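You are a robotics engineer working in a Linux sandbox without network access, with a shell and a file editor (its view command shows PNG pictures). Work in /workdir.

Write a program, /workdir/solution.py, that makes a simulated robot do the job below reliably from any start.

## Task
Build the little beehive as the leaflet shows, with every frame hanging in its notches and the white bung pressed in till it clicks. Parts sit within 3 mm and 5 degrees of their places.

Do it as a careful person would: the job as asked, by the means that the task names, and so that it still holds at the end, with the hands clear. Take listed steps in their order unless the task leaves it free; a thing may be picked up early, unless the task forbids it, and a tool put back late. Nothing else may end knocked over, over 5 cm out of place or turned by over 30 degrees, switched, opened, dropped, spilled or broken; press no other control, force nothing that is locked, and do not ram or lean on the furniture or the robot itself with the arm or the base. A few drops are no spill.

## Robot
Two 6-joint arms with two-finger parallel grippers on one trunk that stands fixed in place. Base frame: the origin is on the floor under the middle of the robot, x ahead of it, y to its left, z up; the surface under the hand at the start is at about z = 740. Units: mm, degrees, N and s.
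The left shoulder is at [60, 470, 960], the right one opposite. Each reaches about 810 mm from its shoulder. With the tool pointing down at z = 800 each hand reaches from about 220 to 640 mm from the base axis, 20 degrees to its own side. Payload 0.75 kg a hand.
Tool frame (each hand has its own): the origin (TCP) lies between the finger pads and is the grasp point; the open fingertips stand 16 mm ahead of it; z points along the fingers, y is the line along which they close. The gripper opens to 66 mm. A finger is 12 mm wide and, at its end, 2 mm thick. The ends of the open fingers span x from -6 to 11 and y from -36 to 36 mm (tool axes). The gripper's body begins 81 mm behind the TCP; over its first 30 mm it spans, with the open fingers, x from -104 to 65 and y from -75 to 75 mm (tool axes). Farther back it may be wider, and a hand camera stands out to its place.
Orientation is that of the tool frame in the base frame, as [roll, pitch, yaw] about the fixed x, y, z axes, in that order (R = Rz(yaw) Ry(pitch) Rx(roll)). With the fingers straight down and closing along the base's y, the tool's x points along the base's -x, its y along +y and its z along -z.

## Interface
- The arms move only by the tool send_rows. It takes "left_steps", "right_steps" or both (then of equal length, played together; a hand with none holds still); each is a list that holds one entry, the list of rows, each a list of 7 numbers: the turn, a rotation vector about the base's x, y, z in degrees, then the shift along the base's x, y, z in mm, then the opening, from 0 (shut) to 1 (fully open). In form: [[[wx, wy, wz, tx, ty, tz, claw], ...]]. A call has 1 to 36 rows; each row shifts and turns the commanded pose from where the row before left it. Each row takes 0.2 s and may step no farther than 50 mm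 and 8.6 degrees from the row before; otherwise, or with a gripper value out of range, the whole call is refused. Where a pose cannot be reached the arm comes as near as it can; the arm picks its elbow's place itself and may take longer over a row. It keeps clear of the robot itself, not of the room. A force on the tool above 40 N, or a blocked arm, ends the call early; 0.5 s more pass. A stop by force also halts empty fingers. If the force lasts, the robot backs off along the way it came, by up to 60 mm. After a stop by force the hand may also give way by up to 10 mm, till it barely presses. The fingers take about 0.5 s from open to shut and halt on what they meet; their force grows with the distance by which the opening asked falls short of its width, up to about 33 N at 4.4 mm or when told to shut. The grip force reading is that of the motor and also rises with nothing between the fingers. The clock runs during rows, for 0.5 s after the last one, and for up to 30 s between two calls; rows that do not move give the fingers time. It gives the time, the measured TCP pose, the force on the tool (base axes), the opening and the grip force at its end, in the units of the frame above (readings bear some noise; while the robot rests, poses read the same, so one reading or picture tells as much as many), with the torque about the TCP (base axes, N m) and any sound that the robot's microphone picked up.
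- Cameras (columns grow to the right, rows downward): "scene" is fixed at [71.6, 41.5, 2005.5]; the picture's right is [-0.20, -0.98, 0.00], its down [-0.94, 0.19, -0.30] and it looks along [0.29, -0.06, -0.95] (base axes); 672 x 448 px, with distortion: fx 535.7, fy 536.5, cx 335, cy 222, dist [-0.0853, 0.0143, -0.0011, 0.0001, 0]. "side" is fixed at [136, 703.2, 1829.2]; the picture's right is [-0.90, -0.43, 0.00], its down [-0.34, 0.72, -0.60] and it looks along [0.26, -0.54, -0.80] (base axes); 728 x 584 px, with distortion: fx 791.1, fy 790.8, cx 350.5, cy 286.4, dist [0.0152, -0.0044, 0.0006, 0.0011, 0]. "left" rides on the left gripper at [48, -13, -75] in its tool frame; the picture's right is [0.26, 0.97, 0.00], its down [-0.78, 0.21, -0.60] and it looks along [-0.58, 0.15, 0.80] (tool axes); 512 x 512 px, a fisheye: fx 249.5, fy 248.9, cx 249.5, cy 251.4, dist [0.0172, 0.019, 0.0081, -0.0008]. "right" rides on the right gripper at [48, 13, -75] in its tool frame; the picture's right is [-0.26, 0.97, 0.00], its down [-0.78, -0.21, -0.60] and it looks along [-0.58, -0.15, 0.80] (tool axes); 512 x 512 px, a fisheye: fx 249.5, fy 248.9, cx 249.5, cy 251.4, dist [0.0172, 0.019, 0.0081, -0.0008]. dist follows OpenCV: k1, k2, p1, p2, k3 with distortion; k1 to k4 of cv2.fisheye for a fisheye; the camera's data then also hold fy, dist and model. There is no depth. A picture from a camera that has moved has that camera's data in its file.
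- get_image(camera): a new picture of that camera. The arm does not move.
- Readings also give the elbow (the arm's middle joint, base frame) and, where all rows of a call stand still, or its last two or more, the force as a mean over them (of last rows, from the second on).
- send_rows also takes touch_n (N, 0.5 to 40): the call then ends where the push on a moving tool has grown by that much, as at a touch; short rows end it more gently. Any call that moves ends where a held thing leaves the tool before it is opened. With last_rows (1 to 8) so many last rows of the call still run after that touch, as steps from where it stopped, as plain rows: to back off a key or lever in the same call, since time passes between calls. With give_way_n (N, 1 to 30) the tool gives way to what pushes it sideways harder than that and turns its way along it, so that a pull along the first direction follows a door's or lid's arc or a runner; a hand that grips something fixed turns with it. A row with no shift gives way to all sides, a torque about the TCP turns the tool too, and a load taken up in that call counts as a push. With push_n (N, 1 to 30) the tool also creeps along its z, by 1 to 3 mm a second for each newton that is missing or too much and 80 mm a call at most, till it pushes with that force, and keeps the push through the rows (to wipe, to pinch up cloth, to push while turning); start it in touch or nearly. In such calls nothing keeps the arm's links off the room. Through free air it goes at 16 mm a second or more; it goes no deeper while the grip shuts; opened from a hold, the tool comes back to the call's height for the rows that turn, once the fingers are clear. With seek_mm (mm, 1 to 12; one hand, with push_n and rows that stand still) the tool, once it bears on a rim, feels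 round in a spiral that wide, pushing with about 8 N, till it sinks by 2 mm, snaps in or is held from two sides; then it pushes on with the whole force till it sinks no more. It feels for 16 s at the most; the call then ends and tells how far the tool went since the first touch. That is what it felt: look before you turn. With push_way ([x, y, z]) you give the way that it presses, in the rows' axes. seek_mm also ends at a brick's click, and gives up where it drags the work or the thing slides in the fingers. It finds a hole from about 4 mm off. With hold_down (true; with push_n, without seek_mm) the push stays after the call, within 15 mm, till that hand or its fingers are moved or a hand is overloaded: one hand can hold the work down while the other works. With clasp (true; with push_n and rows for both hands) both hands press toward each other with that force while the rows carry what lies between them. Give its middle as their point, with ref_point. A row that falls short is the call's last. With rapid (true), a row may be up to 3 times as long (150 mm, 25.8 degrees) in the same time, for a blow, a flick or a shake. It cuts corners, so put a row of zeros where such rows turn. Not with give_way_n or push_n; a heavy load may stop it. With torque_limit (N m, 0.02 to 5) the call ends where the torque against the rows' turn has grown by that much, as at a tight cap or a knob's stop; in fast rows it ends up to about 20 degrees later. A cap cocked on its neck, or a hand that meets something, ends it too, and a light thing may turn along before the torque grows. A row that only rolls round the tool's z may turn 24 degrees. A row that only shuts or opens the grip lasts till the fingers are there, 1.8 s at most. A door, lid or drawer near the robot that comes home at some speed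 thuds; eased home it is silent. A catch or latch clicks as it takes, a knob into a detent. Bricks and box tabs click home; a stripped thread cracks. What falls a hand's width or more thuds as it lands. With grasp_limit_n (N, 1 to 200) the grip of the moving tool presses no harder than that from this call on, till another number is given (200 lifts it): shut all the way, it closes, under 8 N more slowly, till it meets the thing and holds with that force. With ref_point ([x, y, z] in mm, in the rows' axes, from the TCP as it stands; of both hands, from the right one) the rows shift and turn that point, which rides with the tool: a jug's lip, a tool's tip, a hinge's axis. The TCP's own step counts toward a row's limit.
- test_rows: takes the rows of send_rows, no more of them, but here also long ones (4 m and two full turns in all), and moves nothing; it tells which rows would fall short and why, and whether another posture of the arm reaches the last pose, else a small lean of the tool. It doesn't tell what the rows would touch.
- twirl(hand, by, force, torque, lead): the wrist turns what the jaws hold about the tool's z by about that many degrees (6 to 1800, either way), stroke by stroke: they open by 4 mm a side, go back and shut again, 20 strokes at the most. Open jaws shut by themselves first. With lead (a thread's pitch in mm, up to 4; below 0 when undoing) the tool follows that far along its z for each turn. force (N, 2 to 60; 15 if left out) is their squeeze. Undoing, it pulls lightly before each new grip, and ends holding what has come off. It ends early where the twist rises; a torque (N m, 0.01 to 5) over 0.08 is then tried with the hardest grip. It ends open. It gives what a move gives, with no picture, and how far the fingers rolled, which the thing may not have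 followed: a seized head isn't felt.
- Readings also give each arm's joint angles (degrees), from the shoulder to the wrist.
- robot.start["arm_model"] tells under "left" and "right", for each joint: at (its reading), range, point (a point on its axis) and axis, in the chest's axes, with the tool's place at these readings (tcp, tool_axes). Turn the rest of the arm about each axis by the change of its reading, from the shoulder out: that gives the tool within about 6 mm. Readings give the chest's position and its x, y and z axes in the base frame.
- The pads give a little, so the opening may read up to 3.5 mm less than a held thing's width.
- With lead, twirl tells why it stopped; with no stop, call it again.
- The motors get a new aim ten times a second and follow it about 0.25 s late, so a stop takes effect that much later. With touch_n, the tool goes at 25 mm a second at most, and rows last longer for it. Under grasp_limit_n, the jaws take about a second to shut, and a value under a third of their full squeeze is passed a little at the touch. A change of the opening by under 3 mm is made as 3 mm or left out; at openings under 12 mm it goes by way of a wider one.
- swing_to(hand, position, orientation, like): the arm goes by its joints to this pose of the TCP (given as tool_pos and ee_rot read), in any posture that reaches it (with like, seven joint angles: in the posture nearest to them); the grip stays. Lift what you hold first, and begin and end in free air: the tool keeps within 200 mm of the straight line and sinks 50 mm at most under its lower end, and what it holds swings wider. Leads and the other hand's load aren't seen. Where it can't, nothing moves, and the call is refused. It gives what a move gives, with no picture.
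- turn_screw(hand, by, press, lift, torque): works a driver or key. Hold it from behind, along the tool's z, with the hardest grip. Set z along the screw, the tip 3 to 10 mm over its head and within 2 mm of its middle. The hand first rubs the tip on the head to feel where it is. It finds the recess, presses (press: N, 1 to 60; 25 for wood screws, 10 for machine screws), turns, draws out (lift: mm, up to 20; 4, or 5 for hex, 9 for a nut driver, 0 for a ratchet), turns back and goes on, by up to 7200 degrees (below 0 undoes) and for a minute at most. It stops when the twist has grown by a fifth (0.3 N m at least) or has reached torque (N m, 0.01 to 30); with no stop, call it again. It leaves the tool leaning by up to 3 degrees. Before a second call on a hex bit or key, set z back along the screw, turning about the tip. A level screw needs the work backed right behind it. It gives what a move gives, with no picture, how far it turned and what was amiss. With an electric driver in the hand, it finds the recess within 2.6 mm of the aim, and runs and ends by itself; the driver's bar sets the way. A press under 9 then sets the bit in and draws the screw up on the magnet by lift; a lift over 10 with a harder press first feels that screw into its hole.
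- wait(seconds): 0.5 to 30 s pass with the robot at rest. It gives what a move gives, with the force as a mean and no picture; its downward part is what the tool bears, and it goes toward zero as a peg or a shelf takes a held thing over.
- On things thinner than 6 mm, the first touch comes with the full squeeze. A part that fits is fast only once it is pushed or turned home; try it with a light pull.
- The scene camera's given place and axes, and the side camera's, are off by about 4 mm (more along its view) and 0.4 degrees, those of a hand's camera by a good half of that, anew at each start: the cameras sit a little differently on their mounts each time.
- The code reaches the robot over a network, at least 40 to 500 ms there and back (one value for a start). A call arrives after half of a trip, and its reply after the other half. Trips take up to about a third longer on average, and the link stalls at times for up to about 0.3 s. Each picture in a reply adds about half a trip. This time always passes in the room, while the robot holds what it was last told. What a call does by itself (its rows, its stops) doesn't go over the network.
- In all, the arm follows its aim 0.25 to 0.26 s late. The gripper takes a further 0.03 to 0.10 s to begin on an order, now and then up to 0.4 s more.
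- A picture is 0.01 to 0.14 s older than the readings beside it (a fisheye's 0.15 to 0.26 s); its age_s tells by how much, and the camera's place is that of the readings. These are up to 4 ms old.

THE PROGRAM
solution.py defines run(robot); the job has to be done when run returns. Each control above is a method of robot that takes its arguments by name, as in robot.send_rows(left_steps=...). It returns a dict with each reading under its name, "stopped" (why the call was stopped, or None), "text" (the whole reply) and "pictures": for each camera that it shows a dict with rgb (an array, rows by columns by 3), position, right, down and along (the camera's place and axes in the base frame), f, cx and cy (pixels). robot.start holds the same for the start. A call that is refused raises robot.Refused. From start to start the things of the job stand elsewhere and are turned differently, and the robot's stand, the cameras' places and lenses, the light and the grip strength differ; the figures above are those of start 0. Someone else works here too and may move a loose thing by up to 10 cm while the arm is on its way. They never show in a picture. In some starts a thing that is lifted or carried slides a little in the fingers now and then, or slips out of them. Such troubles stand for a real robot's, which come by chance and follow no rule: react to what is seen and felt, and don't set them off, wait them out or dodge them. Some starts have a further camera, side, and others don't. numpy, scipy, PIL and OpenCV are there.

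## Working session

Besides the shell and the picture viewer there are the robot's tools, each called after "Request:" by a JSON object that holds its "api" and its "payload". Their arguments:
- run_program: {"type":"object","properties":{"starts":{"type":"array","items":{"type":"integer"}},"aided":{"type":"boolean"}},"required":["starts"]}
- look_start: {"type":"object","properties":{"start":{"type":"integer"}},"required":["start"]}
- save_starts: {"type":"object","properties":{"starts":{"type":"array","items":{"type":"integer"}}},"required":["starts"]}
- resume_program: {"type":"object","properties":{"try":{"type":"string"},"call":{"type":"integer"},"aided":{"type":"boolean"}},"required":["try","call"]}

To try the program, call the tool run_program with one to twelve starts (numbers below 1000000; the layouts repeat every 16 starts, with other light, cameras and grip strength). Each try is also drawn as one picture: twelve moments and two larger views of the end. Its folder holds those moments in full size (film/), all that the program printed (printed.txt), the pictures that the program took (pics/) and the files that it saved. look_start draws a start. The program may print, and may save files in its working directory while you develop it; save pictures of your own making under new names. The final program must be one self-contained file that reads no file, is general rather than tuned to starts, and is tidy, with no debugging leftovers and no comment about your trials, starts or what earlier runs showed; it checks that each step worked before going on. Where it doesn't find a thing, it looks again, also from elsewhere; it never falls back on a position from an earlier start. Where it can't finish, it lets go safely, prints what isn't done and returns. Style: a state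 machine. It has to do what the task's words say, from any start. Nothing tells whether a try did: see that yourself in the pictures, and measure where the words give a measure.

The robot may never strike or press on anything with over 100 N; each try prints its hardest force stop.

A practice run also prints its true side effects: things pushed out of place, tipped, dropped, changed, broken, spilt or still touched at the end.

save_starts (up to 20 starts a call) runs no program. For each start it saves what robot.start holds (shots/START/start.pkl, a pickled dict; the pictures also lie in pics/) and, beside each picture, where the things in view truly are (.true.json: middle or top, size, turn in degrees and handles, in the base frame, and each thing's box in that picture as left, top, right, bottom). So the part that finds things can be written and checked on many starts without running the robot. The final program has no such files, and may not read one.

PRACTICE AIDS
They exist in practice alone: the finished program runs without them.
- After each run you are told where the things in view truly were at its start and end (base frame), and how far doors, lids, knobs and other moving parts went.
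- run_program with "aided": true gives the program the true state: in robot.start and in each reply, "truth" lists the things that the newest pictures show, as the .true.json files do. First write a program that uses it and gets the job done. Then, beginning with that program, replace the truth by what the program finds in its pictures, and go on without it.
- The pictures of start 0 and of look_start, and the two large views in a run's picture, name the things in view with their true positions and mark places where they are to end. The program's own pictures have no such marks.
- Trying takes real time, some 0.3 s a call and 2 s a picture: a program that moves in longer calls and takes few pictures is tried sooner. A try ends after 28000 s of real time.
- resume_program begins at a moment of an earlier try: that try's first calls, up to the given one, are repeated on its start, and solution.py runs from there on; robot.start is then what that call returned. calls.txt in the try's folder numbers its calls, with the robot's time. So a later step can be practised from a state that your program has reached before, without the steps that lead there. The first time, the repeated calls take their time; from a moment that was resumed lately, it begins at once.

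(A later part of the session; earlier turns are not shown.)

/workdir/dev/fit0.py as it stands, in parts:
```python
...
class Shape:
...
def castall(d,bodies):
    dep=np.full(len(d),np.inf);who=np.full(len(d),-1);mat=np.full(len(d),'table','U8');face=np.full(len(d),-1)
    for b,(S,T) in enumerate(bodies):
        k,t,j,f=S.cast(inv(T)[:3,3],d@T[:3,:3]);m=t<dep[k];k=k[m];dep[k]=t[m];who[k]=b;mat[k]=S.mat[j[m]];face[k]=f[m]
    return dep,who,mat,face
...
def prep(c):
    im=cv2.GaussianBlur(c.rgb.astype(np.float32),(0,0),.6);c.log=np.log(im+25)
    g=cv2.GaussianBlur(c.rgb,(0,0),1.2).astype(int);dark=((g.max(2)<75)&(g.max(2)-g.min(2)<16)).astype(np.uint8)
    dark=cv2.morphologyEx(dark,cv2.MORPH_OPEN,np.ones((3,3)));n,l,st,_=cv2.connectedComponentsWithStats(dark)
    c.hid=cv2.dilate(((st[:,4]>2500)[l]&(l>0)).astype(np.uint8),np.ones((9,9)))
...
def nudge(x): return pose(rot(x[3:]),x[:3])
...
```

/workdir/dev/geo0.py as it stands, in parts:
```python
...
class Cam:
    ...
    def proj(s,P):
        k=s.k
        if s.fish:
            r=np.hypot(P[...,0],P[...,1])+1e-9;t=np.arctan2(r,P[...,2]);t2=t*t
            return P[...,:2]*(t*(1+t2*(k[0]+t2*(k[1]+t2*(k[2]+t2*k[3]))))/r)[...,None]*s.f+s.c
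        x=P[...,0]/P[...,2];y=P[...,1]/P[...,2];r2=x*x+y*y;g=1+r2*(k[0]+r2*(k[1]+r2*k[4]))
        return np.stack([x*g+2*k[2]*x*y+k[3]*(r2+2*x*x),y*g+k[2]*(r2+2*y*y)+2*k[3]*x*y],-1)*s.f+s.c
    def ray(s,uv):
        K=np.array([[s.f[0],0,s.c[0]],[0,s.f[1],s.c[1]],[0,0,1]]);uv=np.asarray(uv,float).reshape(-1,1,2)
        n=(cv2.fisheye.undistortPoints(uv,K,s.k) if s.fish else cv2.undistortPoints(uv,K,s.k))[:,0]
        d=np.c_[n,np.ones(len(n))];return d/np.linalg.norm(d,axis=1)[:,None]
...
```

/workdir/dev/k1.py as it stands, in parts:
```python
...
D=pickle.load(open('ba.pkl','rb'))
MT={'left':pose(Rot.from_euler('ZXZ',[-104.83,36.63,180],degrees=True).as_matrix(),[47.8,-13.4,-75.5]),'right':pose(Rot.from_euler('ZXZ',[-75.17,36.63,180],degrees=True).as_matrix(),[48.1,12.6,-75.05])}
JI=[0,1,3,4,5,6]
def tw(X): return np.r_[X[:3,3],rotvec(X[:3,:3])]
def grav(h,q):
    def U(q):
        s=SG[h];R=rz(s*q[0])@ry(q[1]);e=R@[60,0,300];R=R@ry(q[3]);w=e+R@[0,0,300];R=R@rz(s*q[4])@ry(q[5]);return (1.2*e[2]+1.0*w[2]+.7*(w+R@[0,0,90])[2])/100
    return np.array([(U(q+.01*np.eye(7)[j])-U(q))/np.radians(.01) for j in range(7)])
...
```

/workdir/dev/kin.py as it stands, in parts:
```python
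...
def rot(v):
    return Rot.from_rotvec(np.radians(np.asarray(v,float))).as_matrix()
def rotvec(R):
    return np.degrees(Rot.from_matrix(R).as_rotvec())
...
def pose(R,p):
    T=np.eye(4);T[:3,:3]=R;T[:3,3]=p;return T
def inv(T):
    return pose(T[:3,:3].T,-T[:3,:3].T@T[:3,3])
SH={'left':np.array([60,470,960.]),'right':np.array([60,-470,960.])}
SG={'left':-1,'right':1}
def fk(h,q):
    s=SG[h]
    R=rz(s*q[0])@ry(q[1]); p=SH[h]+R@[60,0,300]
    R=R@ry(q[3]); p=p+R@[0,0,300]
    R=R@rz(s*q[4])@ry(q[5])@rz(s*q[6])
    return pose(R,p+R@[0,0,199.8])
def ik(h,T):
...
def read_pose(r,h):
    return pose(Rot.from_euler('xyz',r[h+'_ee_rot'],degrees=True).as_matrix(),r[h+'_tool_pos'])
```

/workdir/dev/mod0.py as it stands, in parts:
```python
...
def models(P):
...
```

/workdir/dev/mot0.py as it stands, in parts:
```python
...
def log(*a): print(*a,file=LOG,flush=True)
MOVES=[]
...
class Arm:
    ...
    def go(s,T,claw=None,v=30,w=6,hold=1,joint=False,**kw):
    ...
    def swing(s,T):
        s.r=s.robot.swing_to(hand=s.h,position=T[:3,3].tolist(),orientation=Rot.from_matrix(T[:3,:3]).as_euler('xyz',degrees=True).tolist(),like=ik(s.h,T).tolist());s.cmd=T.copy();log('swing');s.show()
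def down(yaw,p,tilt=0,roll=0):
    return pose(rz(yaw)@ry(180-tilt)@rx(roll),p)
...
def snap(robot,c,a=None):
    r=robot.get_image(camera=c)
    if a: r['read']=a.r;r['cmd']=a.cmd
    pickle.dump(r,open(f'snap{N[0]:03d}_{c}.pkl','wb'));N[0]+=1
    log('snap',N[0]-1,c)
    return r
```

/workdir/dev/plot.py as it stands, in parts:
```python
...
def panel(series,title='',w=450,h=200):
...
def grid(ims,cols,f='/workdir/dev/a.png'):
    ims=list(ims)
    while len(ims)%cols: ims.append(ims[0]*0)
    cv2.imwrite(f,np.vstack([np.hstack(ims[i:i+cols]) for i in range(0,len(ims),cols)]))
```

View /workdir/start0/pics/000_side.png

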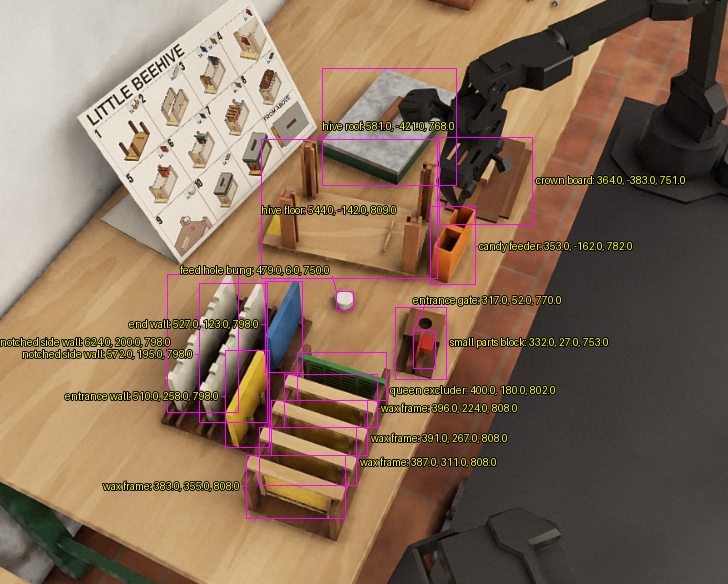

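```bash
cd /workdir; cat dev/e4.py; cat dev/b1.py; cat dev/k2.py; cat dev/plot.py dev/sm.py dev/zoom.py; ls runs; du -sh runs; df -h . | tail -1
```

```text
def run(robot):
    L=Arm(robot,'left');R=Arm(robot,'right');th={t['name']:t for t in robot.start['truth']}
    rng=np.random.default_rng(int(th['hive floor']['centre'][0]))
    for a,y in ((L,1),(R,-1)):
        a.swing(down(-40*y,[330,250*y,1030]));a.go(a.cmd);a.go(down(-40*y,[330,250*y,1060]));a.go(down(-40*y,[330,250*y,1030]))
        a.go(down(45*y,[260,670*y,1030]),joint=True)
    snap(robot,'scene');snap(robot,'side')
    for a,y,names in ((L,1,['hive floor']*3+['end wall','entrance wall','notched side wall','wax frame','queen excluder','entrance gate']),(R,-1,['hive floor']*4+['candy feeder','crown board','hive roof','feed hole bung'])):
        V=[]
        for n in names*3:
            for k in range(3000):
                c=np.array(th[n]['centre']);yaw=rng.uniform(-180,180);t=rng.uniform(-15,45)
                top=th[n]['foot_top_z'][1]
                T=down(yaw,c+[*rng.normal(0,50 if 'floor' in n else 20,2),0],t,rng.normal(0,8))
                T[2,3]=rng.uniform(925,980);T[:2,3]-=T[:2,2]*(T[2,3]-c[2])*.8
                q=ik(a.h,T)
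                if okq(q) and T[0,3]<600 and T[0,3]>240: V.append((q[6],T));break
        V.sort(key=lambda v:v[0])
        for _,T in V:
            U=T.copy();U[2,3]=max(U[2,3],955)
            a.go(U,joint=True,v=40,w=8)
            if U[2,3]>T[2,3]: a.go(T)
            snap(robot,a.h,a)
            if U[2,3]>T[2,3]: a.go(U,hold=0)
        a.go(down(45*y,[260,670*y,1030]),joint=True)
    L.go(down(-30,[500,216,1000],30),joint=True)
    for r in (640,660,675,683,688,675,640):
        L.go(down(-30,[60+r*.866,470-r*.5,920],30))
    L.go(down(-30,[500,216,1000],30),joint=True)
    pickle.dump(MOVES,open('moves.pkl','wb'))
from fit0 import *
import sys,multiprocessing as mp
SHP={k:Shape(v) for k,v in models(P).items()}
def job(a):
    run,s=a;W=world(truth(s%16));out=[]
    for f in sorted(glob.glob(f'/workdir/runs/{run}_start{s}/snap*')):
        r=pickle.load(open(f,'rb'));(n,p),=r['pictures'].items()
        if n in('scene','side'): continue
        c=Cam(p);prep(c);T0=c.T.copy();q=align(c,[(SHP[k],T) for k,T in W]);out.append(dict(f=f,h=n,T0=T0,T=c.T,q=q))
    return dict(W=W,V=out)
if __name__=='__main__':
    D=mp.Pool(2).map(job,[('007',4),('007',13),('007',15),('007',39),('004',3)],1);pickle.dump(D,open('ba.pkl','wb'))
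    for d in D:
        print(' '.join('%.2f'%v['q'][0] for v in d['V']))
    for v in D[0]['V'][::3]:
        X=inv(v['T0'])@v['T'];print(v['h'],X[:3,3].round(1),rotvec(X[:3,:3]).round(1),v['q'][1])
from k1 import *
def fk2(h,q,L,B):
    s=SG[h]
    R=rot([B[3],B[4],0])@rz(s*q[0]);p=SH[h]+B[:3]+R@[L[2],L[3],0];R=R@ry(q[1]); p=p+R@[60,0,300+L[0]]
    R=R@ry(q[3]); p=p+R@[0,0,300+L[1]]
    R=R@rz(s*q[4])@ry(q[5]);p=p+R@[L[4],L[5],0];R=R@rz(s*q[6])
    return pose(R,p+R@[0,0,199.8])
PR=dict(dq=[3]*6,m=[5]*3+[.3]*3,bt=[5]*3,br=[1]*2,L=[3]*2,L2=[3]*4,c=[.1,.1,1,1],sc=[.02]*6,bl=[.3]*6)
for d in D[:4]:
    for h in SH:
        V=[v for v in d['V'] if v['h']==h and v['q'][0]>.62];Q=np.array([ik(h,v['T0']@inv(MT[h])) for v in V]);G=np.array([grav(h,q) for q in Q])
        for use in ([],['bt'],['bt','br'],['bt','br','c'],['bt','br','L','L2','c'],['bt','br','L','L2','c','sc']):
            use=['dq','m']+use;pr=np.concatenate([PR[k] for k in use])
            def res(x):
                p={k:np.zeros(len(v)) for k,v in PR.items()};p.update(zip(use,np.split(x,np.cumsum([len(PR[k]) for k in use]))))
                dq=np.insert(p['dq'],2,0);c=np.zeros(7);c[[1,3,4,5]]=p['c']
                return np.array([tw(inv(fk2(h,q+dq-c*g+np.insert(p['sc'],2,0)*(q-Q.mean(0)),np.r_[p['L'],p['L2']],np.r_[p['bt'],p['br']])@nudge(p['m']))@v['T']@inv(MT[h])) for q,g,v in zip(Q,G,V)])
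            f=lambda x:(res(x)*[2,2,2,8,8,8]).ravel();x=np.zeros(len(pr));J=np.array([(f(e*.001)-f(x))/.001 for e in np.eye(len(x))]).T
            for it in range(12):
                r=f(x);w=1/(1+(r/3)**2*(it>1));x=x-np.linalg.solve(J.T@(J*w[:,None])+np.diag(1/pr**2),J.T@(w*r)+x/pr**2)
            r=res(x);print(*(1.48*np.median(abs(r),0)).reshape(2,3).mean(1).round(2),end=' | ')
        print(h);print('   ',x[6:].round(2))
import numpy as np,cv2
COL=[(200,0,0),(0,0,220),(0,150,0),(0,160,220),(160,0,160),(120,120,0),(0,0,0)]
def panel(series,title='',w=450,h=200):
    im=np.full((h,w,3),255,np.uint8)
    series=[(np.arange(len(s)),np.asarray(s)) if np.ndim(s[0])==0 else s for s in series]
    X=np.concatenate([s[0] for s in series]);Y=np.concatenate([s[1] for s in series])
    x0,x1,y0,y1=X.min(),X.max()+1e-9,np.nanmin(Y),np.nanmax(Y)+1e-9
    fy=lambda y:h-8-(y-y0)/(y1-y0)*(h-26)
    if y0<0<y1: cv2.line(im,(40,int(fy(0))),(w,int(fy(0))),(200,200,200))
    for s,c in zip(series,COL*5):
        P=np.c_[40+(np.asarray(s[0])-x0)/(x1-x0)*(w-48),fy(np.asarray(s[1]))].astype(np.int32)
        if len(s)<3: cv2.polylines(im,[P],False,c,1,cv2.LINE_AA)
        for p in P: cv2.circle(im,tuple(map(int,p)),1 if len(s)<3 else 2,c,-1)
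    for t,p in (('%.2f'%y1,(0,22)),('%.2f'%y0,(0,h-4)),(title+' x:%.1f..%.1f'%(x0,x1),(60,12))): cv2.putText(im,t,p,0,.4,(0,0,0),1,cv2.LINE_AA)
    cv2.rectangle(im,(0,0),(w-1,h-1),(150,150,150))
    return im
def grid(ims,cols,f='/workdir/dev/a.png'):
    ims=list(ims)
    while len(ims)%cols: ims.append(ims[0]*0)
    cv2.imwrite(f,np.vstack([np.hstack(ims[i:i+cols]) for i in range(0,len(ims),cols)]))
import sys,glob,pickle,cv2,numpy as np
# sm.py run scale cols idx...
run=glob.glob('/workdir/runs/%03d_*'%int(sys.argv[1]))[0];sc=float(sys.argv[2]);cols=int(sys.argv[3])
ims=[]
for i in sys.argv[4:]:
    f=glob.glob(f'{run}/snap{int(i):03d}_*')[0];r=pickle.load(open(f,'rb'))
    im=list(r['pictures'].values())[0]['rgb'][:,:,::-1]
    im=cv2.resize(im,(int(512*sc),int(512*sc)),interpolation=cv2.INTER_CUBIC);cv2.putText(im,i,(5,25),0,.8,(0,255,255),2);ims.append(im)
while len(ims)%cols: ims.append(ims[0]*0)
cv2.imwrite('/workdir/dev/a.png',np.vstack([np.hstack(ims[i:i+cols]) for i in range(0,len(ims),cols)]))
import sys,glob,pickle,cv2,numpy as np
# zoom.py cols size run:idx:x:y:half ...
cols=int(sys.argv[1]);S=int(sys.argv[2]);ims=[]
for a in sys.argv[3:]:
    run,i,x,y,h=map(int,a.split(':'))
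    f=glob.glob(f'/workdir/runs/{run:03d}_*/snap{i:03d}_*')[0];r=pickle.load(open(f,'rb'))
    im=list(r['pictures'].values())[0]['rgb'][:,:,::-1];k=S/2/h
    im=cv2.warpAffine(im,np.float32([[k,0,S/2-k*x],[0,k,S/2-k*y]]),(S,S),flags=cv2.INTER_CUBIC)
    cv2.putText(im,a,(5,20),0,.6,(0,255,255),2);ims.append(im)
while len(ims)%cols: ims.append(ims[0]*0)
cv2.imwrite('/workdir/dev/a.png',np.vstack([np.hstack(ims[i:i+cols]) for i in range(0,len(ims),cols)]))
002_start1
004_start3
005_start3
006_start3
006_start9
007_start13
007_start15
007_start39
007_start4
406M	runs
/dev/vda        252G  2.0G   80G   3% /
```

```bash
cd /workdir; cat > dev/m2.py <<'E'
import cv2,numpy as np,sys
ims=[cv2.resize(cv2.imread(f'/workdir/shots/{s}/pics/000_scene.png'),(400,280),interpolation=cv2.INTER_AREA) for s in range(16,32)]
cv2.imwrite('/workdir/dev/a.png',np.vstack([np.hstack(ims[i:i+4]) for i in range(0,16,4)]))
E
python3 dev/m2.py
```

```text
(no output)
```

View /workdir/dev/a.png

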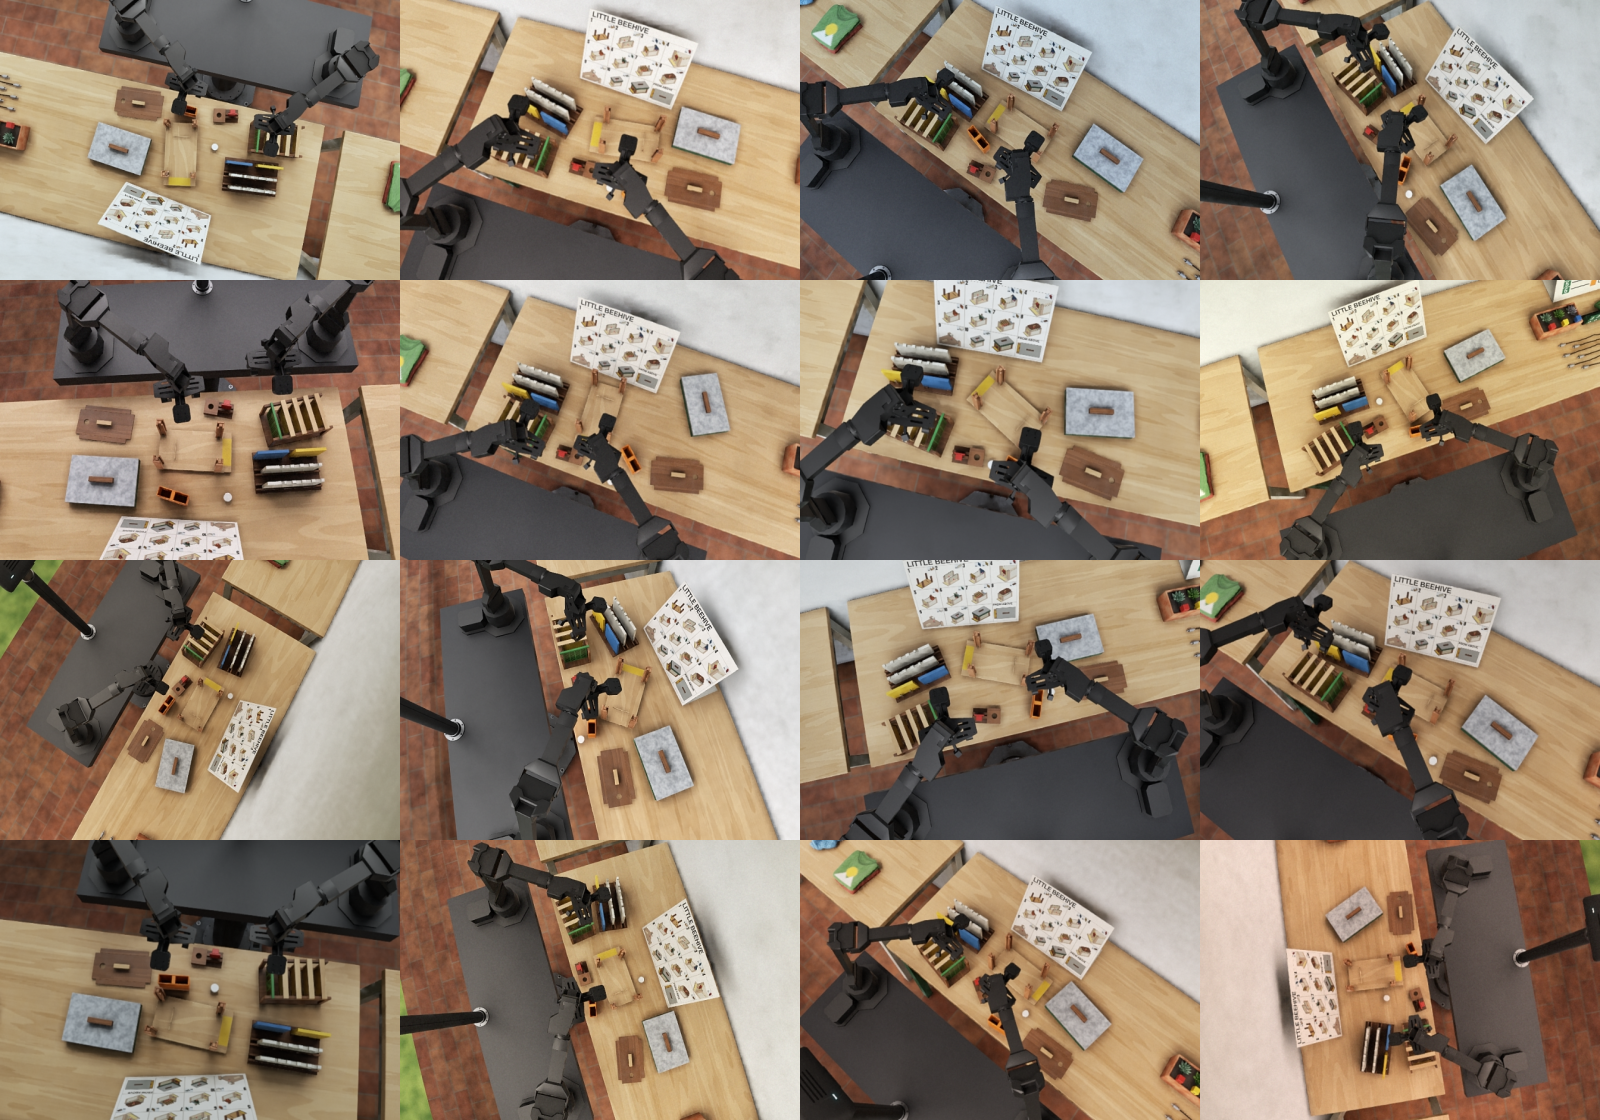

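```bash
cd /workdir; cat > dev/e5.py <<'E'
def run(robot):
    L=Arm(robot,'left');R=Arm(robot,'right')
    R.swing(down(59,[329,-20,1086],24));L.swing(fk('left',[48,10,0,105,0,15,0]))
    for claw,rs in ((1,range(-165,166,15)),(.27,range(150,-166,-30))):
        for q7 in rs:
            L.go(fk('left',[48,10,0,105,0,15,q7]),claw=claw,joint=True,w=8,hold=3)
            snap(robot,'right',L)
    pickle.dump(MOVES,open('moves.pkl','wb'))
E
cat dev/kin.py dev/mot0.py dev/e5.py > solution.py; cat dev/k1.py | head -20
```

```text
from fit0 import *
from scipy.optimize import least_squares
D=pickle.load(open('ba.pkl','rb'))
MT={'left':pose(Rot.from_euler('ZXZ',[-104.83,36.63,180],degrees=True).as_matrix(),[47.8,-13.4,-75.5]),'right':pose(Rot.from_euler('ZXZ',[-75.17,36.63,180],degrees=True).as_matrix(),[48.1,12.6,-75.05])}
JI=[0,1,3,4,5,6]
def tw(X): return np.r_[X[:3,3],rotvec(X[:3,:3])]
def grav(h,q):
    def U(q):
        s=SG[h];R=rz(s*q[0])@ry(q[1]);e=R@[60,0,300];R=R@ry(q[3]);w=e+R@[0,0,300];R=R@rz(s*q[4])@ry(q[5]);return (1.2*e[2]+1.0*w[2]+.7*(w+R@[0,0,90])[2])/100
    return np.array([(U(q+.01*np.eye(7)[j])-U(q))/np.radians(.01) for j in range(7)])
if __name__=='__main__':
  for d in D[:4]:
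    for h in SH:
        V=[v for v in d['V'] if v['h']==h and v['q'][0]>.62];Q=np.array([ik(h,v['T0']@inv(MT[h])) for v in V]);G=np.array([grav(h,q) for q in Q])
        def res(x):
            x=np.r_[x,np.zeros(40)];dq=np.zeros(7);dq[JI]=x[:6];c=np.zeros(7);c[[1,3,4,5]]=x[12:16];b=np.zeros(7);b[[4,5]]=x[16:18]
            return np.array([tw(inv(fk(h,q+dq-c*g-b*np.tanh(g/.03))@nudge(x[6:12]))@v['T']@inv(MT[h])) for q,g,v in zip(Q,G,V)])
        for n in (6,12,16,18):
            pr=np.r_[[3]*6,[2.2]*3,[3]*3,[.1,.1,2,2],1,1][:n]
            x=least_squares(lambda x:np.r_[(res(x)*[1,1,1,3,3,3]).ravel(),x/pr],np.zeros(n),loss='soft_l1').x
```

Request:
{"api": "run_program", "payload": {"starts": [4], "aided": true}}

```text
start 4: the program ran to its end; ended at 87 s after 70 calls; force stops 0; side effects: none; picture: runs/008_start4/film.png
truly, at the start (base frame, mm): hive floor middle [453.0, -60.0, 809.0], turned -96.0 degrees; notched side wall middle [544.0, 282.0, 798.0], turned -90.0 degrees; notched side wall middle [596.0, 282.0, 798.0], turned -90.0 degrees; end wall middle [492.0, 214.0, 798.0], turned -90.0 degrees; entrance wall middle [488.0, 350.0, 798.0], turned -90.0 degrees; wax frame middle [357.0, 411.0, 808.0], turned -81.0 degrees; wax frame middle [364.0, 368.0, 808.0], turned -81.0 degrees; wax frame middle [370.0, 324.0, 808.0], turned -81.0 degrees; wax frame middle [377.0, 281.0, 808.0], turned -81.0 degrees; queen excluder middle [384.0, 237.0, 802.0], turned -81.0 degrees; candy feeder middle [615.0, -144.0, 782.0], turned -19.0 degrees; entrance gate middle [291.0, 70.0, 770.0], turned -103.0 degrees; crown board middle [333.0, -414.0, 751.0], turned -99.0 degrees; hive roof middle [549.0, -406.0, 768.0], turned -95.0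 degrees; feed hole bung middle [626.0, 51.0, 750.0], turned 5.0 degrees; small parts block middle [295.0, 41.0, 753.0], turned -103.0 degrees
truly, at the end (base frame, mm): hive floor middle [453.0, -60.0, 809.0], turned -96.0 degrees; notched side wall middle [544.0, 282.0, 798.0], turned -90.0 degrees; notched side wall middle [596.0, 282.0, 798.0], turned -90.0 degrees; end wall middle [492.0, 214.0, 798.0], turned -90.0 degrees; entrance wall middle [488.0, 350.0, 798.0], turned -90.0 degrees; wax frame middle [357.0, 411.0, 808.0], turned -81.0 degrees; wax frame middle [364.0, 368.0, 808.0], turned -81.0 degrees; wax frame middle [370.0, 324.0, 808.0], turned -81.0 degrees; wax frame middle [377.0, 281.0, 808.0], turned -81.0 degrees; queen excluder middle [384.0, 237.0, 802.0], turned -81.0 degrees; candy feeder middle [615.0, -144.0, 782.0], turned -19.0 degrees; entrance gate middle [291.0, 70.0, 770.0], turned -103.0 degrees; crown board middle [333.0, -414.0, 751.0], turned -99.0 degrees; hive roof middle [549.0, -406.0, 768.0], turned -95.0 degrees; feed hole bung middle [626.0, 51.0, 750.0], turned 5.0 degrees; small parts block middle [295.0, 41.0, 753.0], turned -103.0 degrees
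```

```bash
cd /workdir; python3 dev/sm.py 8 1 3 5 11 17 26 29 32
```

```text
(no output)
```

View /workdir/dev/a.png

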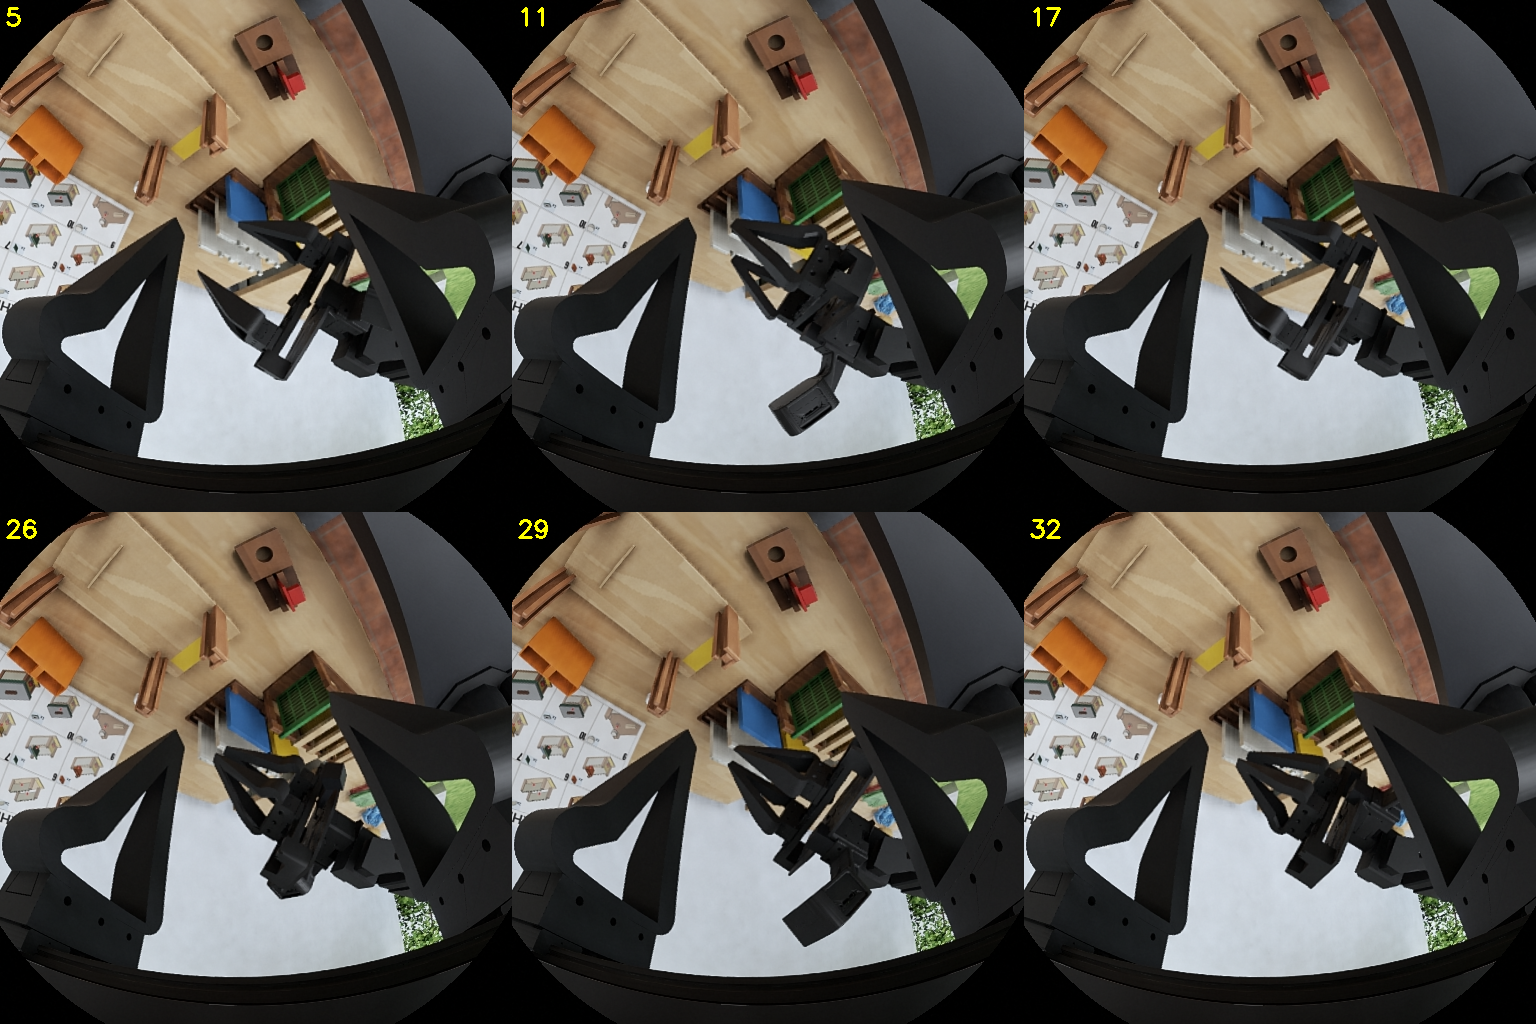

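```bash
cd /workdir/dev; cat > g1.py <<'E'
from k1 import *
def fk2(h,q,x):
    s=SG[h];q=q+np.insert(x[:6],2,0)
    return pose(rot([x[15],x[16],0]),SH[h]+x[12:15])@pose(np.eye(3),-SH[h])@fk(h,q)@nudge(x[6:12])
X={}
for h in SH:
    V=[v for v in D[0]['V'] if v['h']==h and v['q'][0]>.62];Q=[ik(h,v['T0']@inv(MT[h])) for v in V];pr=np.r_[[3]*6,[5]*3,[.3]*3,[5]*3,1,1]
    X[h]=least_squares(lambda x:np.r_[(np.array([tw(inv(fk2(h,q,x))@v['T']@inv(MT[h])) for q,v in zip(Q,V)])*[2,2,2,8,8,8]).ravel(),x/pr],np.zeros(17),loss='soft_l1').x;print(X[h].round(1))
g=np.stack(np.meshgrid(np.arange(-125,85,1.),np.arange(-85,85,1.),np.arange(-140,30,1.),indexing='ij'),-1).astype(np.float32);sh=g.shape[:3];g=g.reshape(-1,3);miss=np.zeros(len(g),np.uint8)
for i in range(23):
    r=pickle.load(open(f'../runs/008_start4/snap{i:03d}_right.pkl','rb'));c=Cam(r['pictures']['right'])
    C=fk2('right',ik('right',c.T@inv(MT['right'])),X['right'])@MT['right'];T=fk2('left',np.array(r['read']['left_joint angles']),X['left'])
    im=cv2.resize(c.rgb,None,fx=4,fy=4,interpolation=cv2.INTER_CUBIC).astype(int);dark=(im.max(2)<110)&(im.max(2)-im.min(2)<30)
    k=np.flatnonzero(miss<2);uv=((c.proj(app(inv(C)@T,g[k]))+.5)*4).astype(int).clip(0,2047);miss[k]+=~dark[uv[:,1],uv[:,0]]
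H=(miss<2).reshape(sh);np.save('hull.npy',H)
def show(m,x0,y0):
    im=cv2.cvtColor(cv2.resize((255-m*120).astype(np.uint8),None,fx=4,fy=4,interpolation=0),cv2.COLOR_GRAY2BGR)
    for v in range(-140,100,10):
        c=(0,0,255) if v==0 else (200,120,0) if v%50==0 else (200,200,200)
        cv2.line(im,((v-x0)*4+2,0),((v-x0)*4+2,999),c);cv2.line(im,(0,(v-y0)*4+2),(999,(v-y0)*4+2),c)
    return im
cv2.imwrite('a.png',np.hstack([show(H.any(1).T,-125,-140),show(H.any(0).T,-85,-140)]))
for z in range(20,-100,-6):
    s=''
    for sl,o in ((slice(0,85),-85),(slice(85,170),0)):
        x,y=np.nonzero(H[:,sl,z+140])
        if len(x): s+=f'  x {x.min()-125}..{x.max()-125} y {y.min()+o}..{y.max()+o}'
    print(z,s)
E
export OMP_NUM_THREADS=1 OPENBLAS_NUM_THREADS=1; python3 g1.py
```

```text
[-0.9 -0.2 -0.4  2.6 -2.1  1.9  0.7  2.7  0.  -0.1 -0.2 -0.  -9.5  1.2 -0.8  0.   0.2]
[-0.9  0.9 -0.2  2.6 -1.1 -6.4  0.6 -1.6 -1.7  0.   0.  -0.  -4.9 -2.3  0.1  0.5 -0.6]
20 
14   x -2..7 y -38..-37  x -2..5 y 31..32
8   x -5..9 y -41..-37  x -5..9 y 31..35
2   x -8..10 y -44..-38  x -7..10 y 32..38
-4   x -10..11 y -47..-38  x -10..12 y 32..41
-10   x -13..13 y -50..-39  x -12..13 y 33..44
-16   x -16..14 y -53..-39  x -15..15 y 33..47
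-22   x -18..16 y -55..-39  x -19..16 y 32..49
-28   x -20..16 y -58..-40  x -20..18 y 34..52
-34   x -23..18 y -60..-41  x -22..19 y 35..54
-40   x -25..21 y -62..-1  x -24..22 y 0..56
-46   x -28..25 y -62..-42  x -25..26 y 36..57
-52   x -29..26 y -62..-42  x -27..28 y 37..56
-58   x -26..22 y -65..-38  x -23..24 y 33..59
-64   x -22..19 y -65..-40  x -21..21 y 34..58
-70   x -22..18 y -66..-42  x -20..21 y 36..59
-76   x -24..57 y -80..-1  x -21..43 y 0..75
-82   x -24..62 y -80..-1  x -23..51 y 0..75
-88   x -39..57 y -80..-1  x -39..53 y 0..75
-94   x -39..21 y -81..-1  x -39..22 y 0..75
```

View /workdir/dev/a.png

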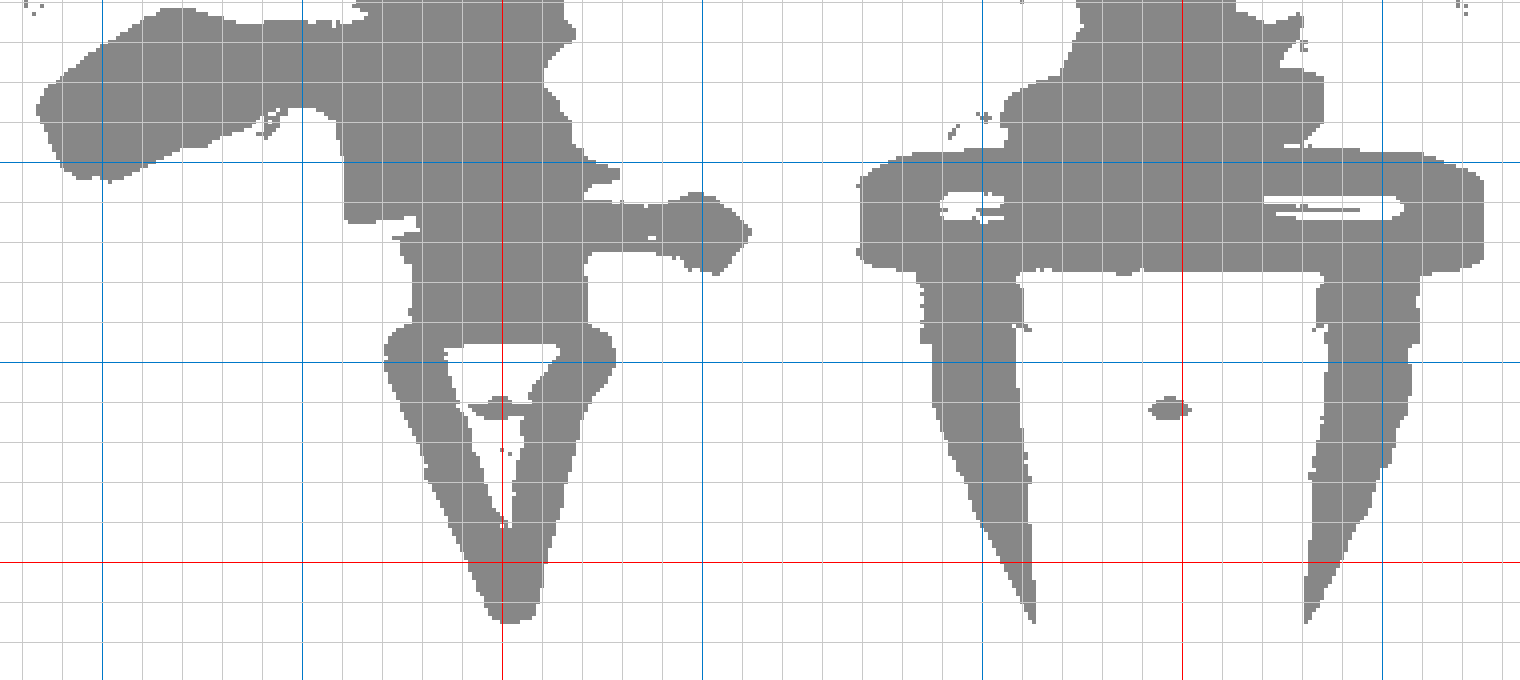

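```bash
cd /workdir/dev; cat > c1.py <<'E'
from fit0 import *
D=pickle.load(open('ba.pkl','rb'));SHP={k:Shape(v) for k,v in models(P).items()}
S={};
for d in D:
  for h in SH:
    T=[]
    for v in [v for v in d['V'] if v['h']==h and v['q'][0]>.62][::3]:
        c=Cam(list(pickle.load(open(v['f'],'rb'))['pictures'].values())[0]);prep(c);c.T=v['T']
        uv=np.stack(np.meshgrid(np.arange(0,512,3),np.arange(0,512,3)),-1).reshape(-1,2);uv=uv[(c.hid[uv[:,1],uv[:,0]]==0)&(np.hypot(*(uv-c.c).T)<280)];r=c.ray(uv)
        dep,who,mat,face=castall(r,[(SHP[k],inv(c.T)@X) for k,X in d['W']]);L=np.log(c.rgb[uv[:,1],uv[:,0]]+10.)
        rw=r@c.T[:3,:3].T;g=c.T[:3,3]+rw*((740-c.T[2,3])/rw[:,2:]);tb=(who<0)&(rw[:,2]<0)&(g[:,0]>330)&(g[:,0]<680)&(abs(g[:,1])<450)
        t=np.median(L[tb],0);T.append(t);L-=t
        for m in set(mat): S.setdefault(m,[]).append(np.c_[L,face][tb if m=='table' else mat==m])
    T=np.array(T);print(h,np.exp(T[:,1]).round(),(T[:,0]-T[:,1]).mean().round(2),(T[:,0]-T[:,1]).std().round(3),(T[:,2]-T[:,1]).mean().round(2),(T[:,2]-T[:,1]).std().round(3))
for m,v in S.items():
    v=np.vstack(v);f=np.c_[v[:,1],v[:,0]-v[:,1],v[:,2]-v[:,1]];print('%-7s'%m,*[np.percentile(f[:,i],[10,50,90]).round(2) for i in range(3)],'top',np.median(f[v[:,3]==2],0).round(2) if (v[:,3]==2).any() else '')
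E
export OMP_NUM_THREADS=1 OPENBLAS_NUM_THREADS=1; python3 c1.py
cat > f1.py <<'E'
from k1 import *
from plot import *
E=[];DQ=[];G=[];C=[]
for f in glob.glob('../runs/007*/moves.pkl'):
    M=pickle.load(open(f,'rb'))
    for h in SH:
        m=[x for x in M if x[0]==h];A=read_pose(m[0][2],h);dR=A[:3,:3]@m[0][1][:3,:3].T;dp=A[:3,3]-m[0][1][:3,3]
        qr=np.array([ik(h,read_pose(x[2],h)) for x in m[:-7]]);qc=np.array([ik(h,pose(dR@x[1][:3,:3],x[1][:3,3]+dp)) for x in m[:-7]])
        E+=list((qc-qr)[1:]);DQ+=list(np.diff(qr,axis=0));G+=[grav(h,q) for q in qr[1:]];C+=[len(C)]*(len(qr)-1)
        e=(qc-qr)[1:];dq=np.diff(qr,axis=0);print(f[-16:-10],h[0],dp.round(1),rotvec(dR).round(1),' | '.join('%.2f %.2f %.2f'%(np.median(e[dq[:,j]>2,j]),np.median(e[dq[:,j]<-2,j]),1.48*np.median(abs(e[dq[:,j]>2,j]-np.median(e[dq[:,j]>2,j])))) for j in JI))
E,DQ,G=map(np.array,(E,DQ,G))
grid([panel([((G[m,j] if j in(1,3,4,5) else np.flatnonzero(m)),E[m,j],1) for m in (DQ[:,j]>2,DQ[:,j]<-2)],'q%d'%(j+1),480,260) for j in JI],3)
E
python3 f1.py; cat e3.py | head -50
```

```text
left [179. 189. 201. 210. 203. 183. 184. 180. 196.] 0.11 0.01 -0.25 0.011
right [147. 134. 144. 148. 140. 148. 150.] 0.17 0.008 -0.27 0.007
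left [151. 142. 159. 151. 152. 146. 142. 105. 151.] 0.29 0.008 -0.34 0.013
right [188. 174. 178. 174. 163. 158. 162. 184.] 0.19 0.013 -0.28 0.02
left [176. 194. 177. 164. 160. 166. 171. 163. 151.] 0.17 0.01 -0.28 0.007
right [177. 169. 166. 175. 158. 162. 159. 171.] 0.19 0.005 -0.29 0.004
left [174. 155. 179. 166. 164. 191. 168. 173.] 0.19 0.015 -0.36 0.016
right [144. 152. 149. 137. 137. 145. 139. 152.] 0.22 0.008 -0.37 0.011
left [145. 158. 151. 170.] 0.18 0.026 -0.28 0.014
right [167. 149. 162. 145. 148.] 0.21 0.004 -0.29 0.007
wax     [-1.61 -1.06 -0.43] [0.01 0.15 0.24] [-0.79 -0.59 -0.28] top 
table   [-0.34  0.    0.13] [-0.04 -0.    0.05] [-0.03  0.    0.05] top 
cedar   [-1.24 -0.44 -0.11] [0.09 0.2  0.32] [-0.17 -0.07  0.03] top [-0.2   0.12  0.01]
green   [-1.43 -0.87  0.02] [-0.72 -0.42 -0.09] [-0.44 -0.26 -0.09] top [ 0.01 -0.66 -0.17]
walnut  [-1.58 -0.84 -0.36] [0.03 0.16 0.25] [-0.13  0.01  0.14] top [-0.73  0.15  0.03]
pine    [-0.14  0.09  0.18] [-0.06 -0.03  0.02] [-0.01  0.03  0.07] top [ 0.1  -0.03  0.03]
lime    [-0.99  0.16  0.29] [-0.1  -0.06  0.12] [-0.15  0.07  0.14] top [ 0.22 -0.08  0.1 ]
red     [-1.82 -0.93 -0.4 ] [0.42 0.8  1.11] [-0.04  0.16  0.25] top [-0.71  0.74  0.22]
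yellow  [-0.25  0.13  0.25] [-0.07 -0.03  0.06] [-0.83 -0.65 -0.43] top [ 0.17 -0.05 -0.59]
orange  [-1.93 -0.57 -0.09] [0.23 0.45 0.75] [-0.68 -0.51 -0.13] top [-0.21  0.28 -0.25]
white   [-0.44  0.14  0.4 ] [-0.19 -0.15 -0.11] [0.17 0.23 0.27] top [ 0.33 -0.17  0.25]
bottle  [-1.09 -0.78 -0.49] [-0.61 -0.5  -0.17] [-0.07  0.01  0.08] top 
zinc    [0.03 0.19 0.27] [-0.22 -0.21 -0.17] [0.27 0.32 0.35] top [ 0.19 -0.21  0.32]
blue    [-0.93 -0.42 -0.13] [-0.69 -0.63 -0.44] [0.53 0.64 0.68] top [-0.11 -0.57  0.59]
any     [-1.36 -0.47 -0.16] [0.02 0.07 0.27] [-0.21 -0.01  0.08] top [-0.47  0.07 -0.01]
steel   [-1.32 -0.84 -0.17] [-0.05  0.08  0.18] [-0.78 -0.13  0.07] top [-0.18 -0.01 -0.22]
tart13 l [  0.9  -2.7 -11.5] [1.2 1.6 0.4] 0.12 0.27 0.30 | 2.17 -0.19 0.17 | -0.80 -2.86 1.48 | 0.07 -0.31 0.72 | 1.71 0.99 0.52 | 0.62 1.92 0.69
def run(robot):
    L=Arm(robot,'left');R=Arm(robot,'right')
    log=[]
    def both(ql,qr,hold=0):
        kw={}
        for a,q in ((L,ql),(R,qr)):
            T=fk(a.h,q);d=T[:3,3]-a.cmd[:3,3];rv=rotvec(T[:3,:3]@a.cmd[:3,:3].T);a.cmd=T
            kw[a.h+'_steps']=[[[*map(float,rv),*map(float,d),a.claw]]+[[0,0,0,0,0,0,a.claw]]*hold]
        r=robot.send_rows(**kw);r.pop('truth',None);log.append((ql.copy(),qr.copy(),r))
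    L.go(down(-40,[500,150,980],25));R.go(down(40,[380,-300,950],0))
    ql=ik('left',L.cmd);qr=ik('right',R.cmd);m=np.array([1,1,0,-1,1,1,1.])
    for st,n in ((.2,18),(-.2,20),(.5,6),(.05,12),(-1,3),(-.1,6),(3,1),(0,2),(-3,1),(0,2)):
        for i in range(n):
            ql=ql+st*m;qr=qr+st*m;both(ql,qr)
    pickle.dump(log,open('log.pkl','wb'))
    R.go(down(90,[330,-100,1000],0))
    L.go(down(-90,[330,150,1000],0))
    L.go(down(-90,[330,20,950],50))
    for yaw in (90,45,0,-45,-90):
        for cl in (1,.15):
            R.go(down(yaw,[330,-70,980],0),cl);snap(robot,'left');snap(robot,'right')
    for cl in (0,.3,.5,.7):
        R.go(R.cmd,cl);snap(robot,'left');snap(robot,'right')
    snap(robot,'side')Traceback (most recent call last):
  File "/workdir/dev/f1.py", line 8, in <module>
    qr=np.array([ik(h,read_pose(x[2],h)) for x in m[:-7]]);qc=np.array([ik(h,pose(dR@x[1][:3,:3],x[1][:3,3]+dp)) for x in m[:-7]])
                                                              ~~~~~~~~^^^^^^^^^^^^^^^^^^^^^^^^^^^^^^^^^^^^^^^^^^^^^^^^^^^^^^^^^^^^
ValueError: setting an array element with a sequence. The requested array has an inhomogeneous shape after 1 dimensions. The detected shape was (57,) + inhomogeneous part.
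```

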